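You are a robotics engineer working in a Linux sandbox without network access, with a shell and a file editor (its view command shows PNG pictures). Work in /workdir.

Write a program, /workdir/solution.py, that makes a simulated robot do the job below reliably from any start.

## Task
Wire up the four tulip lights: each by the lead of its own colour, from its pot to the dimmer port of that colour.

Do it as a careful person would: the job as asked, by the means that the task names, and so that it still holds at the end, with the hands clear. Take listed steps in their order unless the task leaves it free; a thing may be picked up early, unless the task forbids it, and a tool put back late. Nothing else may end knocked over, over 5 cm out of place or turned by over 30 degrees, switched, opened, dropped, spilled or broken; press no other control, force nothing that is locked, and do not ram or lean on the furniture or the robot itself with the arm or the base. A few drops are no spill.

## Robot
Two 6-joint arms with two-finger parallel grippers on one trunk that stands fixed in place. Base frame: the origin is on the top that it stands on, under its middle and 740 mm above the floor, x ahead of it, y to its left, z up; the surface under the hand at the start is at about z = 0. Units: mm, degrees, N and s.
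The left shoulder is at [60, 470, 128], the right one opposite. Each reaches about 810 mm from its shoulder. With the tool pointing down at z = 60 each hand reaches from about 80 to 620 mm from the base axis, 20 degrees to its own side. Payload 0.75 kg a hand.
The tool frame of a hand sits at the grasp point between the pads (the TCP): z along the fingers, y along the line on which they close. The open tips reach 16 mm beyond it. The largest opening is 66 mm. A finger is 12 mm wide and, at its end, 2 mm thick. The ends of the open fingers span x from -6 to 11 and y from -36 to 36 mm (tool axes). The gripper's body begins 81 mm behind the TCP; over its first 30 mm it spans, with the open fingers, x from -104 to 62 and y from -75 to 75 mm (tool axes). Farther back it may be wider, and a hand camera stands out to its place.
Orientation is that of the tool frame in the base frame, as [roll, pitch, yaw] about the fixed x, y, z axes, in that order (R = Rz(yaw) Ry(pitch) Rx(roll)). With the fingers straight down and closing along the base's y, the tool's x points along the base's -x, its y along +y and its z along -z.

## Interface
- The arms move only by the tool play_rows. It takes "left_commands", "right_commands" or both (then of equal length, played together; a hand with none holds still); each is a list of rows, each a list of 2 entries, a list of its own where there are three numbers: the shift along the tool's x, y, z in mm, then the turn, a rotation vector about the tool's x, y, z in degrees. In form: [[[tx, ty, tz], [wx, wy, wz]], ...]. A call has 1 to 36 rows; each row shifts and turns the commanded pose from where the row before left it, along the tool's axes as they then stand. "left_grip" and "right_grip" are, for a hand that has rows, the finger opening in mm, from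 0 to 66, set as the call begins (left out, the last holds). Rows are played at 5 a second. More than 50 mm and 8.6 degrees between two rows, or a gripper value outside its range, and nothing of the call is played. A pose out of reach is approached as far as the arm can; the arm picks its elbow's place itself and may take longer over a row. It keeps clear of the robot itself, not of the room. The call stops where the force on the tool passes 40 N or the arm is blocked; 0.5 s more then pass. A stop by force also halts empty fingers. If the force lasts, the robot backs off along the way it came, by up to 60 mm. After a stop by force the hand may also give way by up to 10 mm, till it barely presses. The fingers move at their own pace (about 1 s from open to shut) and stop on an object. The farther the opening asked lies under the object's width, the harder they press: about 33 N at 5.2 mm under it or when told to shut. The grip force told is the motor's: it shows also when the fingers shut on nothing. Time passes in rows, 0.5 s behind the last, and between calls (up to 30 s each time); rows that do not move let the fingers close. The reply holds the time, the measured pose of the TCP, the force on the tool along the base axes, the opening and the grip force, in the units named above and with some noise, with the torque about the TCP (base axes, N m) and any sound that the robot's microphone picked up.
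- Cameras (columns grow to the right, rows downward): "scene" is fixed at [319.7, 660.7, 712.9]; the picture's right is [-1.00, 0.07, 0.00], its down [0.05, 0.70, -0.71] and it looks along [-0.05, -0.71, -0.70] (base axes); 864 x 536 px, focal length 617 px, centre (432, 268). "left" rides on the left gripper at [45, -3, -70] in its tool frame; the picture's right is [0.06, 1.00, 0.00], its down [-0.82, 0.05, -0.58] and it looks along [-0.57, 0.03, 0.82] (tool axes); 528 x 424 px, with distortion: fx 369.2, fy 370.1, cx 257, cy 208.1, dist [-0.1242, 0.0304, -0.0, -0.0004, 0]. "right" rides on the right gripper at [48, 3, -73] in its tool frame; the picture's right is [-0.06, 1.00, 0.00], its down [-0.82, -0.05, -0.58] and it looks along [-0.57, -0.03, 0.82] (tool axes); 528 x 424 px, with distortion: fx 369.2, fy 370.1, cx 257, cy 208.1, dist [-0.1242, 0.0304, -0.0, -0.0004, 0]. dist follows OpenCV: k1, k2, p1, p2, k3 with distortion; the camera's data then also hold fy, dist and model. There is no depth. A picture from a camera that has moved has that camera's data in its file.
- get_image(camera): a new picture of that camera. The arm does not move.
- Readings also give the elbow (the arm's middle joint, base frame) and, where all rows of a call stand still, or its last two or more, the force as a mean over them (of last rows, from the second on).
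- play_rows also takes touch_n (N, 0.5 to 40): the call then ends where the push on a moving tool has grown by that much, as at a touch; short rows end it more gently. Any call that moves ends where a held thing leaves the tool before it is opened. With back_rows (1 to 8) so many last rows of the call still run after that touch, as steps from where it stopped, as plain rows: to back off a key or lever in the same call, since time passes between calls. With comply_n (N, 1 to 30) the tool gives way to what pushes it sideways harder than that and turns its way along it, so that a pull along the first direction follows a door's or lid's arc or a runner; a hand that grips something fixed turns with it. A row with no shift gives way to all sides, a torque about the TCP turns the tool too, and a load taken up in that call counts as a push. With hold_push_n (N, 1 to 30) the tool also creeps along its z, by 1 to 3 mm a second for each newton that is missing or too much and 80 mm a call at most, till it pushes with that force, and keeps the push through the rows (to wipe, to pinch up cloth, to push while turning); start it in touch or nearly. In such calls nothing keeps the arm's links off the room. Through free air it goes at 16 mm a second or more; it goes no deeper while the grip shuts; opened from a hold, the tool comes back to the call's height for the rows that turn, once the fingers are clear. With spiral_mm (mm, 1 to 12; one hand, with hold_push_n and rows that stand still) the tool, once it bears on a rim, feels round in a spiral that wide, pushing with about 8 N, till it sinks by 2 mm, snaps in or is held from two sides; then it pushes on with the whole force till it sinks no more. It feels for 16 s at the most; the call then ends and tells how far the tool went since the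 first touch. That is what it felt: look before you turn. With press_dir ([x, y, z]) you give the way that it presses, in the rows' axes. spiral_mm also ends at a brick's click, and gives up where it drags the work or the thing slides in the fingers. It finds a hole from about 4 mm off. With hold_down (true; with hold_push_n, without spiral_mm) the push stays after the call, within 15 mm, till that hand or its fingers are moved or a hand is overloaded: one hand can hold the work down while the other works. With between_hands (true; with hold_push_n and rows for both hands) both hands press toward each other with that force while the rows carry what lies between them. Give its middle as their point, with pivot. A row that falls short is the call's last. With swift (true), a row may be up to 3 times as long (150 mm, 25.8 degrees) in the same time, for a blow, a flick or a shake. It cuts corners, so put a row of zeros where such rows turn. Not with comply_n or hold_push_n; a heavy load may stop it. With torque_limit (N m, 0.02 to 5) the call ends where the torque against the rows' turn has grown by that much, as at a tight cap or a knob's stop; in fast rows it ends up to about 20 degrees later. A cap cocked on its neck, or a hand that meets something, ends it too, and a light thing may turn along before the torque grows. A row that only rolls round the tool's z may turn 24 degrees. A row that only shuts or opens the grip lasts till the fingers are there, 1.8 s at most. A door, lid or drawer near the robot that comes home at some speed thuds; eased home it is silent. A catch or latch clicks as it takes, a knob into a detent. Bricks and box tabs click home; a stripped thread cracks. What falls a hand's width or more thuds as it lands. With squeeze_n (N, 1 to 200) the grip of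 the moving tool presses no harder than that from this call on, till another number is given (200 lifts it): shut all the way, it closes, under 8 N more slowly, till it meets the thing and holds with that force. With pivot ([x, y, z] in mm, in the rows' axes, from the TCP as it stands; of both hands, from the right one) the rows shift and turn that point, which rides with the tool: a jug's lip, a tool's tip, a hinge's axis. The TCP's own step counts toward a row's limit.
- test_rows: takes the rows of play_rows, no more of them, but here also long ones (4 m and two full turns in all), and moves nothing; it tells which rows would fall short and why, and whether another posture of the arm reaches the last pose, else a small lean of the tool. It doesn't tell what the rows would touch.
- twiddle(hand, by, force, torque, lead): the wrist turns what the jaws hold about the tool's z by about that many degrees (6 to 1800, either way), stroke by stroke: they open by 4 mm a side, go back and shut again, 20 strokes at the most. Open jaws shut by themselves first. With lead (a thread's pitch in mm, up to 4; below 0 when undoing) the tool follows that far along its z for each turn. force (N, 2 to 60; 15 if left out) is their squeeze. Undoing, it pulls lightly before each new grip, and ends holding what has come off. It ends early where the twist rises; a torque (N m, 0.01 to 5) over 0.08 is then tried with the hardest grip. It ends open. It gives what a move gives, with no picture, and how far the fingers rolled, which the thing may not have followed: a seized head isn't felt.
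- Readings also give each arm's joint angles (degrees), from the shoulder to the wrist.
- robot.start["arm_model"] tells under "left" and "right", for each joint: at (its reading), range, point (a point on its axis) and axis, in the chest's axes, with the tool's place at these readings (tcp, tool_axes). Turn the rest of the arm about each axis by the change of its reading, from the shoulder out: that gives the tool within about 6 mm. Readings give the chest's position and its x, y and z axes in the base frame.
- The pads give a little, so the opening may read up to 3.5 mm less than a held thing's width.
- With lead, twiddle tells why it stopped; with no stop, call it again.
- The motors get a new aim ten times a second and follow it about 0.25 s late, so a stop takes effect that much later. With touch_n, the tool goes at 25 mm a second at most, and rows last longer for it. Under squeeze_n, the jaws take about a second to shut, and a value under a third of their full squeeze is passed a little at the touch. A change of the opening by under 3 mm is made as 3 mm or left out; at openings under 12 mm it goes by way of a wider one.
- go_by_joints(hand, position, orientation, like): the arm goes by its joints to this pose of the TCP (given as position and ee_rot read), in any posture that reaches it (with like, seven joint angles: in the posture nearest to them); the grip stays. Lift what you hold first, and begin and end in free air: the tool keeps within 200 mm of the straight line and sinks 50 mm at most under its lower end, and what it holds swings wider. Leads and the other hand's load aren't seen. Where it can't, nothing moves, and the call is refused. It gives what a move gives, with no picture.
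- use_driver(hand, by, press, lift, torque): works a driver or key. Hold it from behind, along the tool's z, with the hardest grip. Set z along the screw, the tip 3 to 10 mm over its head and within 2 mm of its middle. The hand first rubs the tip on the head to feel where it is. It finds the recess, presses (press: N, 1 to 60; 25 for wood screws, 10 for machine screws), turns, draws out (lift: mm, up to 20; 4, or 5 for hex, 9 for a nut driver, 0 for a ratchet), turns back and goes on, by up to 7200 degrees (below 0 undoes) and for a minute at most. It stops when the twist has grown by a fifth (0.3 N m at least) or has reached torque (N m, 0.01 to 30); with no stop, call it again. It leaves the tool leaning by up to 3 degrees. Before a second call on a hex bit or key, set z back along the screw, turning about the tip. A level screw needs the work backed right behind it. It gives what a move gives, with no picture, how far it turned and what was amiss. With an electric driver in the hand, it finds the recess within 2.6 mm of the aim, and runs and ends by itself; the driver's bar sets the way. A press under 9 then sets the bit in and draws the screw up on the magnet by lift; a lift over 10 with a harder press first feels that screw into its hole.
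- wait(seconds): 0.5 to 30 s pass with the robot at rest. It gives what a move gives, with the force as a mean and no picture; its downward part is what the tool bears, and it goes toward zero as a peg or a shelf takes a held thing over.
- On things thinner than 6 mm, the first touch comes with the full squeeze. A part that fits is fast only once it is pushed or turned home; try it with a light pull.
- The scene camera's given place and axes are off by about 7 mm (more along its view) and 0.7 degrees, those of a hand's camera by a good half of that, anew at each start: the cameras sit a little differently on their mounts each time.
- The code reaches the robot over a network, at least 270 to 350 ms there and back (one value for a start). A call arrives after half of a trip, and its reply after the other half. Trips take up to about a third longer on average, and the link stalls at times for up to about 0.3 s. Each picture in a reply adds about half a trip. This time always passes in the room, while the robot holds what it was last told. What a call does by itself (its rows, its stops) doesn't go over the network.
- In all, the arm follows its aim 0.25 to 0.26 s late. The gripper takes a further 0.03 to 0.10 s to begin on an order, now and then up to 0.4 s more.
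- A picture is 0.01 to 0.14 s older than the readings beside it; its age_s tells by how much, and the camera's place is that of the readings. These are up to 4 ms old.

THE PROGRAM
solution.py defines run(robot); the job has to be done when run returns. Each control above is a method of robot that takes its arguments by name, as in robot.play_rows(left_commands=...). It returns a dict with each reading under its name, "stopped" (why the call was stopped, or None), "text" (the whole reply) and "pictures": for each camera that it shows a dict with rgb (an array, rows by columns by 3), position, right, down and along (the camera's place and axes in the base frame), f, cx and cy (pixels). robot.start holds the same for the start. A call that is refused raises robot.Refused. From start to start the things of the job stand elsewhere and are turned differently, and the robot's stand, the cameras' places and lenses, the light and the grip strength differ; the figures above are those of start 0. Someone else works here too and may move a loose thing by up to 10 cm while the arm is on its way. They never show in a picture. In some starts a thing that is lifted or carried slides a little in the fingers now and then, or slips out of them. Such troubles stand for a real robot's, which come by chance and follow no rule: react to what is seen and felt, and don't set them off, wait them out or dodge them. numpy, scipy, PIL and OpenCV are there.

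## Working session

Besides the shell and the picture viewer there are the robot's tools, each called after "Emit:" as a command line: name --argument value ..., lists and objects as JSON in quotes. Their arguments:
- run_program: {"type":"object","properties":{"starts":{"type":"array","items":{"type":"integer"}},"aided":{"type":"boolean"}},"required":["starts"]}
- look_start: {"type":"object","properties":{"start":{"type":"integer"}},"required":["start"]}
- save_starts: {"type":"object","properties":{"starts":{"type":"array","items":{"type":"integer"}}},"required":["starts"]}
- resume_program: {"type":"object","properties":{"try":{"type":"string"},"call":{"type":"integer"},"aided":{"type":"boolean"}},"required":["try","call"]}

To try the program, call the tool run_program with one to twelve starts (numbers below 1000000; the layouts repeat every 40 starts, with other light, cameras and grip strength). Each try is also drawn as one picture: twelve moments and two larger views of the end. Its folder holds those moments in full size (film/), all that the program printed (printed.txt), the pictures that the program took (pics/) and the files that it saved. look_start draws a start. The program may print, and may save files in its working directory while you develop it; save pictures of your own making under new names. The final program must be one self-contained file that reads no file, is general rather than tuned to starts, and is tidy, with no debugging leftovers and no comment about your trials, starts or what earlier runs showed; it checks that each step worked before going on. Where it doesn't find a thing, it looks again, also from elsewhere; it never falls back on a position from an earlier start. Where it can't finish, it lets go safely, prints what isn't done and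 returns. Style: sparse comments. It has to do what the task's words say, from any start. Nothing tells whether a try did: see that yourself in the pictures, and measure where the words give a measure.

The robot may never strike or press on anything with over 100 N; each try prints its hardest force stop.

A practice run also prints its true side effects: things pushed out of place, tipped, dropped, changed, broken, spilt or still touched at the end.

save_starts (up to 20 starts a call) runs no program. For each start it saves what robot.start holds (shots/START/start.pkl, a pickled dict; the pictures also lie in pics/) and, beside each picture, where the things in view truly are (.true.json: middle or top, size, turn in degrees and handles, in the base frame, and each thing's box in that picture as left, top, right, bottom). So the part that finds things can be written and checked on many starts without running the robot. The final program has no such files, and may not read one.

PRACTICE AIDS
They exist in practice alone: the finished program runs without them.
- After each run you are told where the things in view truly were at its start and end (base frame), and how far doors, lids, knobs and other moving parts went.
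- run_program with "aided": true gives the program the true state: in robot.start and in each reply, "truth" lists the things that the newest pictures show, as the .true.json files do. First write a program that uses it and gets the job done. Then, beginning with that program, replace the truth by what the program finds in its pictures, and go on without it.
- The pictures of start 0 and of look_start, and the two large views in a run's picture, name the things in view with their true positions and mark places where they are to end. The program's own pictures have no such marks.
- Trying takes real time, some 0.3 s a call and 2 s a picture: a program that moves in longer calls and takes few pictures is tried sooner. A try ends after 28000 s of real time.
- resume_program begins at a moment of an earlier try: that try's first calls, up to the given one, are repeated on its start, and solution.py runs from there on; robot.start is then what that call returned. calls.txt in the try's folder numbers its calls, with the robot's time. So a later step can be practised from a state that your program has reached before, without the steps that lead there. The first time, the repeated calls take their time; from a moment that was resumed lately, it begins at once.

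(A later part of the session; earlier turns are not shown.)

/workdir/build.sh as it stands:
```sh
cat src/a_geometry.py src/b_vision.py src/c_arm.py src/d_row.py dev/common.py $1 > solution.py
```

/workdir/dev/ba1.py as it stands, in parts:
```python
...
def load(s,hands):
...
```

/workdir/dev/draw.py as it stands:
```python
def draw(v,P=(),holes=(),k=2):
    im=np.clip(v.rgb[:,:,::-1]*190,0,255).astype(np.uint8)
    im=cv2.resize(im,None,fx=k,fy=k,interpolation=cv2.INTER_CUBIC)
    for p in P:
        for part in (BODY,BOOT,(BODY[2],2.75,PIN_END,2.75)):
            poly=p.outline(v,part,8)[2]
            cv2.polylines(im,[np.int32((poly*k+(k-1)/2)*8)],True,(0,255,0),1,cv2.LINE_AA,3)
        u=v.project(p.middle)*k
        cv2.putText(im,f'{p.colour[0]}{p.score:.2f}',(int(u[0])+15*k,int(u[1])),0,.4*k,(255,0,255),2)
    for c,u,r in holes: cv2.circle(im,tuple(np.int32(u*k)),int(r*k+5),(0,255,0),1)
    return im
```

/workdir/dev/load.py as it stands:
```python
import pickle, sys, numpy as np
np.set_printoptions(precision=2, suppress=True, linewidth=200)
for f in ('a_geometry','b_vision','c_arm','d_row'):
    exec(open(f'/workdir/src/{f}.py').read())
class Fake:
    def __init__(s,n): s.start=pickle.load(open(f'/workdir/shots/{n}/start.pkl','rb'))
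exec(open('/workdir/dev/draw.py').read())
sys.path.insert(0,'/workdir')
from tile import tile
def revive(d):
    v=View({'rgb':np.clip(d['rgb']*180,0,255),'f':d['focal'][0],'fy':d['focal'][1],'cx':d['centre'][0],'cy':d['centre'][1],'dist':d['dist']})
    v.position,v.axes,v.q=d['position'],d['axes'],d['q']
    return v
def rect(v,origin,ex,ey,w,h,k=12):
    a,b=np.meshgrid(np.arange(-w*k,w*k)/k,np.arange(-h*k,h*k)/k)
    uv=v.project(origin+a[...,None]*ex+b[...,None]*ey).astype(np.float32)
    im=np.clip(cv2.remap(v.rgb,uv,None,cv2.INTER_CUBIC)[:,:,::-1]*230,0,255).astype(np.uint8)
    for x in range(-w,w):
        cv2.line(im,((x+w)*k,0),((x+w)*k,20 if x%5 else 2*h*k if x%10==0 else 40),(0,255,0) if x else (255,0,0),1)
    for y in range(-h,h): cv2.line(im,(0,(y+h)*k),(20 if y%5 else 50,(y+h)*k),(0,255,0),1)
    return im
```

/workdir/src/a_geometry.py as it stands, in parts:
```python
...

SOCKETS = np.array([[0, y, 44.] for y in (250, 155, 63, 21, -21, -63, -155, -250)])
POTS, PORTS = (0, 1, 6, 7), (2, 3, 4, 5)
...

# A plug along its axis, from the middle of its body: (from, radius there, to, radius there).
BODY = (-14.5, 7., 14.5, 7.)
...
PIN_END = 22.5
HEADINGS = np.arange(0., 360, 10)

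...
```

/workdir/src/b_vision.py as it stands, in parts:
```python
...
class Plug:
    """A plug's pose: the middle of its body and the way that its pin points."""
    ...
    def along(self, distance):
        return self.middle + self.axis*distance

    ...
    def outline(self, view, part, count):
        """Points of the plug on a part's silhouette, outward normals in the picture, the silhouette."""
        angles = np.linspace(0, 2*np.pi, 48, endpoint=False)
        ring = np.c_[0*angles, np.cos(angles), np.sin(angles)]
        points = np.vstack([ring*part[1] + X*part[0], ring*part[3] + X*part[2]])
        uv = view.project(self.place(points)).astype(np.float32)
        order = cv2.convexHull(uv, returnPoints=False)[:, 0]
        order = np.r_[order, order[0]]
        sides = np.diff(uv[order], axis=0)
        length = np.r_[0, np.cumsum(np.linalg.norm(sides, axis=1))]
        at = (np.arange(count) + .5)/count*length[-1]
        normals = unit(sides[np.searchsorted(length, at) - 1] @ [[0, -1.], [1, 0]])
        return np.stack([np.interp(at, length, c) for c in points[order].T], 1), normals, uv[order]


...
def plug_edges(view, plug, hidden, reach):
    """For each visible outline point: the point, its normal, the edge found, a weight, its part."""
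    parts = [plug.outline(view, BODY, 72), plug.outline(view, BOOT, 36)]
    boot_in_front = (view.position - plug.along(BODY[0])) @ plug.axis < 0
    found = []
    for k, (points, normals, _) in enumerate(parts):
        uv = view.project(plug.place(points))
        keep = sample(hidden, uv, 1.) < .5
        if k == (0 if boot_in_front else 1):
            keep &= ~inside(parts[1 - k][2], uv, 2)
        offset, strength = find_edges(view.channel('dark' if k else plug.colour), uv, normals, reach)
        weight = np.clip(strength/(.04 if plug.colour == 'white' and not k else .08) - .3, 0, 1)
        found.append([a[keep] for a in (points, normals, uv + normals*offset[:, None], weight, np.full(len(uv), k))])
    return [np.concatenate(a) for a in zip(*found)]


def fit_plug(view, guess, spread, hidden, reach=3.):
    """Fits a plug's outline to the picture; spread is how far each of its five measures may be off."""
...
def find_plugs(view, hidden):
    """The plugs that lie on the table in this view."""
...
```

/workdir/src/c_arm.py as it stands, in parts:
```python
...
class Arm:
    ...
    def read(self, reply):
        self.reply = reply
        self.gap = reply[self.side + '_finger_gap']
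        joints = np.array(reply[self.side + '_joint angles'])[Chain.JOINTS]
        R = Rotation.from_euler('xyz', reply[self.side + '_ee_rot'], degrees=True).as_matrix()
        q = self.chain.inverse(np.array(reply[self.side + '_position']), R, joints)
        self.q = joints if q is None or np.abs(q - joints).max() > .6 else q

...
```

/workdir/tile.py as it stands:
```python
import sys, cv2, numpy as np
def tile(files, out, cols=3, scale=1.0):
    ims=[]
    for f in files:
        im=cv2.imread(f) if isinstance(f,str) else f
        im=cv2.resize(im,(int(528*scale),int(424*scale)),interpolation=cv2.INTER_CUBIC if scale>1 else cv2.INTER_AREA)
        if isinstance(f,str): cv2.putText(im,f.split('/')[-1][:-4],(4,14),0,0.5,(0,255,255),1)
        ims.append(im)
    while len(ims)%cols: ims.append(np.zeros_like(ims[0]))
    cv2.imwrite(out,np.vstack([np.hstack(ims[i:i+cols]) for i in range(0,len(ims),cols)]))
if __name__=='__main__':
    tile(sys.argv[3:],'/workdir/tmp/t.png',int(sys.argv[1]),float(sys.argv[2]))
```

View /workdir/tmp/t.png

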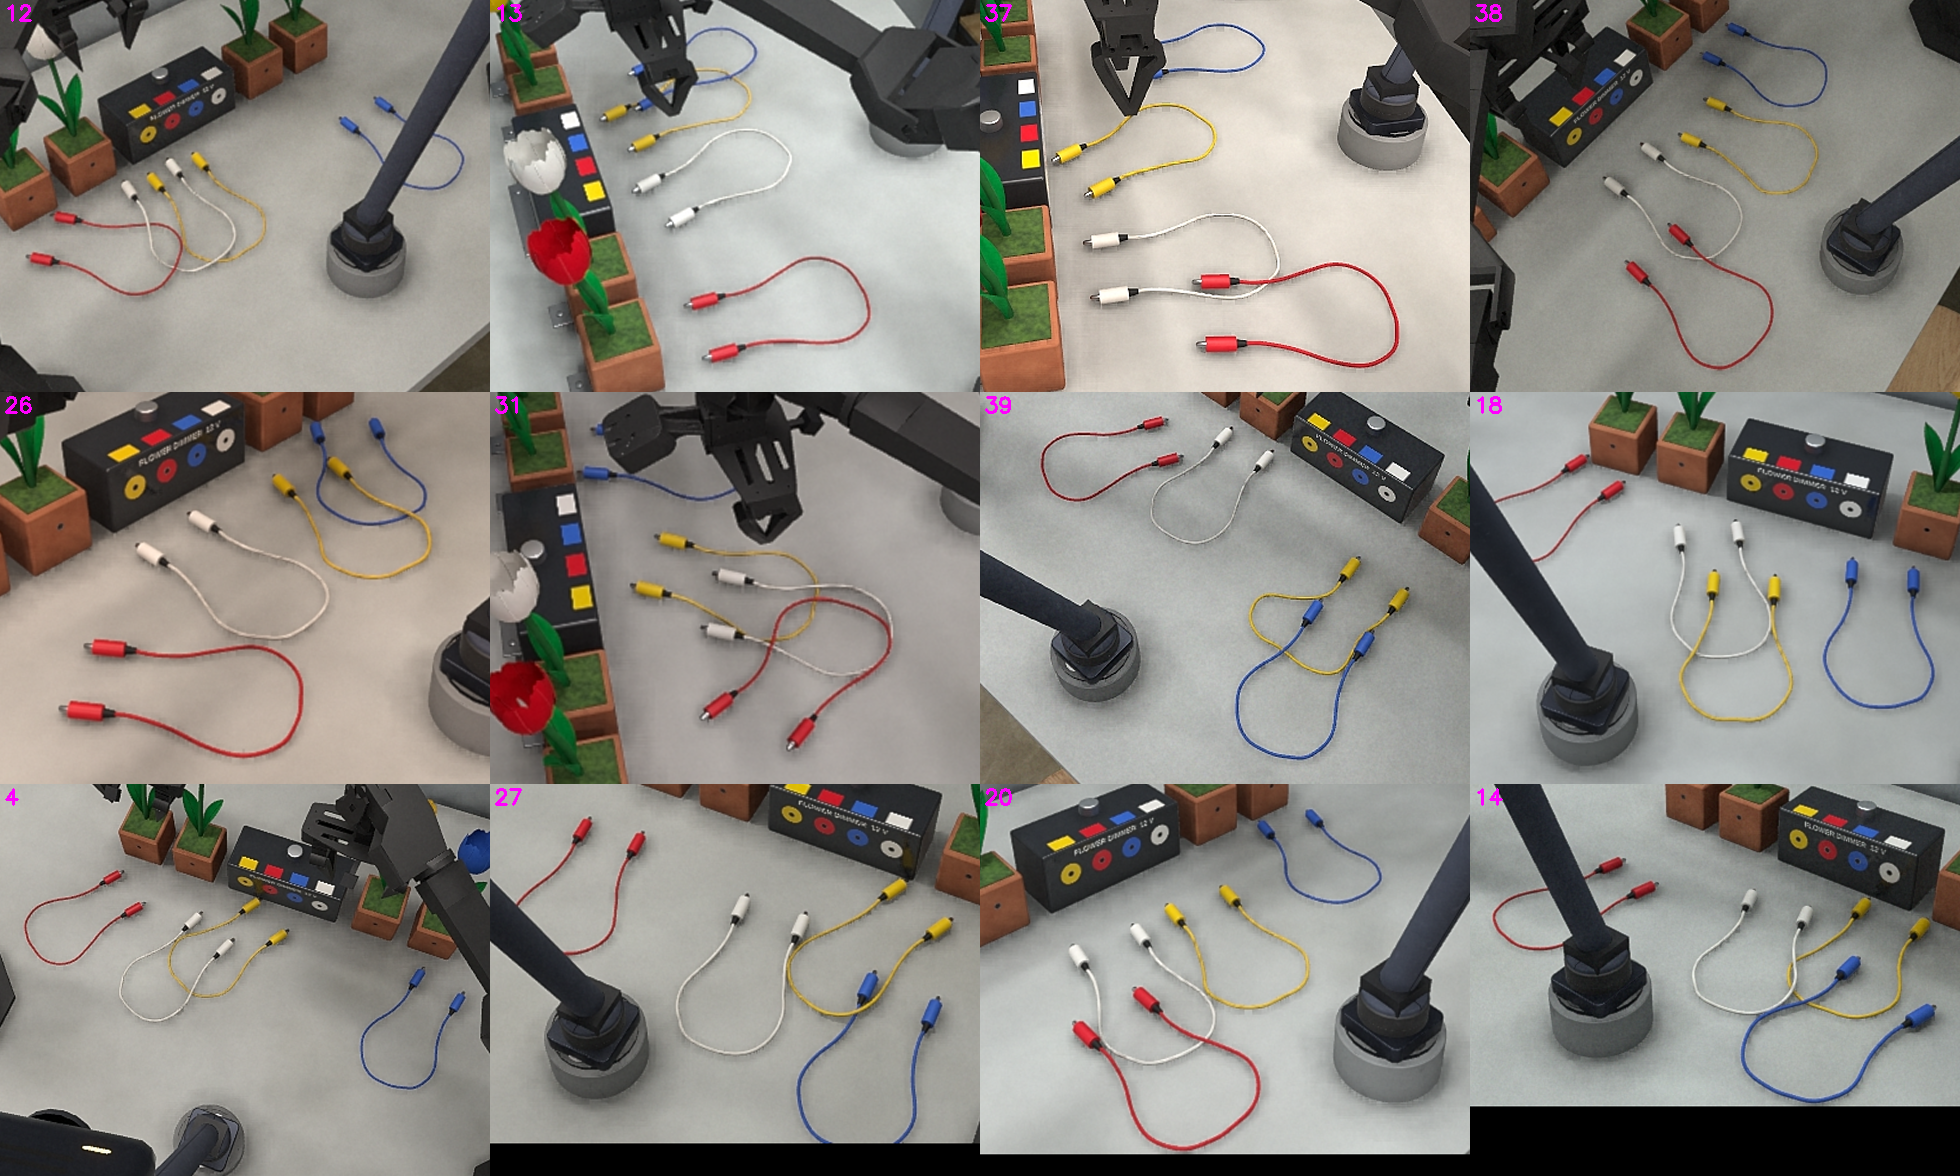

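```bash
cd /workdir; python3 - <<'E'
s=open('src/a_geometry.py').read()
a=s.index("# A plug along its axis"); b=s.index("HEADINGS =")
s=s[:a]+'''# A plug's rings as (place along its axis from the middle of its body, radius).
BODY = ((-14.5, 6.1), (-13.6, 6.9), (13.6, 6.9), (14.5, 6.1))
BOOT = ((-24.5, 2.7), (-14.5, 4.))
BOOT_MIDDLE = -19.5
SHOULDER, PIN_END = 14.5, 23.5
LYING = 7.
'''+s[b:]
s=s.replace("[0, y, 44.]","[0, y, 45.]")
open('src/a_geometry.py','w').write(s)
s=open('src/b_vision.py').read()
s=s.replace("points = np.vstack([ring*part[1] + X*part[0], ring*part[3] + X*part[2]])","points = np.vstack([X*at + ring*radius for at, radius in part])")
s=s.replace("plug.along(BODY[0])","plug.along(-SHOULDER)")
open('src/b_vision.py','w').write(s)
s=open('dev/draw.py').read()
s=s.replace("(BODY[2],2.75,PIN_END,2.75)","((SHOULDER,2.6),(PIN_END,2.))")
open('dev/draw.py','w').write(s)
E
cat > tmp/a.py <<'E'
exec(open('/workdir/dev/load.py').read())
ims=[]
for run in ('008','010'):
    V,log=pickle.load(open(f'runs/{run}_start1/views.pkl','rb'))
    for t,h,d,P,g,ps,e in V:
        if t in('push','first','back'): continue
        v=revive(d); v.position=v.position+Z
        no=np.zeros(v.value.shape,bool)
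        Q=[Plug(p['colour'],p['middle']+Z,p['heading'],0) for p in P] if t in('shut','app') else [p for p in find_plugs(v,no)]
        out=[]
        for p in Q:
            f=fit_plug(v,p,(5,5,5,8,10),no); f=fit_plug(v,f,(5,5,5,8,10),no); out.append(f)
            print(run,t,f.colour,'dist %.0f'%np.linalg.norm(f.middle-v.position),f.middle,'h %.1f rise %.1f score %.2f'%(f.heading,f.rise,f.score))
        if t in('shut','app','hover'): ims.append(draw(v,out,k=4)[:900,700:1300])
cv2.imwrite('tmp/t.png',np.hstack(ims[:3]))
E
python3 tmp/a.py
```

```text
008 cal red dist 284 [-96.85 196.9    4.91] h -2.9 rise -3.4 score 0.80
008 cal white dist 295 [-45.44  13.14   5.06] h -8.3 rise -1.6 score 0.87
008 cal white dist 297 [-35.19  84.74   5.31] h -7.9 rise -0.2 score 0.85
008 cal white dist 188 [-46.82  13.52   6.6 ] h -8.0 rise -0.1 score 0.88
008 cal yellow dist 192 [-76.91 -69.27   5.65] h 16.2 rise -0.2 score 0.53
008 cal white dist 202 [-37.33  84.14   7.27] h -8.2 rise -0.2 score 0.63
008 cal red dist 227 [-96.98 195.33   4.64] h -5.4 rise -2.3 score 0.95
008 cal red dist 235 [-90.42 267.46   5.18] h -4.5 rise -2.7 score 0.91
008 cal white dist 293 [-35.42  83.02   5.1 ] h -8.4 rise -0.8 score 0.87
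008 cal red dist 160 [-91.02 267.09   6.97] h -5.1 rise -0.5 score 0.96
008 cal red dist 141 [-96.96 195.71   6.05] h -5.6 rise 0.4 score 0.60
008 cal red dist 222 [-96.82 196.71   4.6 ] h -4.5 rise -1.6 score 0.96
008 cal red dist 263 [-90.28 268.3    5.29] h -3.1 rise -2.1 score 0.95
008 cal white dist 242 [-46.81  13.17   6.05] h -8.0 rise 0.0 score 0.89
008 cal white dist 234 [-35.94  84.32   5.71] h -8.2 rise 0.3 score 0.90
008 hover red dist 144 [-91.15 267.04   7.01] h -5.5 rise -0.1 score 0.93
008 hover red dist 161 [-97.89 195.39   6.85] h -5.6 rise -0.2 score 0.92
008 shut red dist 96 [-91.78 267.6    7.17] h -4.9 rise -0.3 score 0.89
008 app red dist 96 [-44.94 246.2   44.61] h -0.4 rise 0.6 score 0.91
008 app red dist 96 [-31.31 249.64  44.61] h 0.2 rise 0.4 score 0.91
010 side red dist 204 [  2.38 284.49   8.57] h 0.6 rise -2.4 score 0.47
010 side red dist 185 [-17.79 281.6   10.22] h 0.5 rise -3.8 score 0.36
010 side red dist 122 [-98.12 195.28   6.12] h -3.1 rise 1.7 score 0.99
010 side red dist 126 [-98.19 194.36   5.68] h -1.8 rise -0.5 score 1.00
010 side red dist 113 [-98.   194.51   5.48] h -1.7 rise -0.6 score 1.00
```

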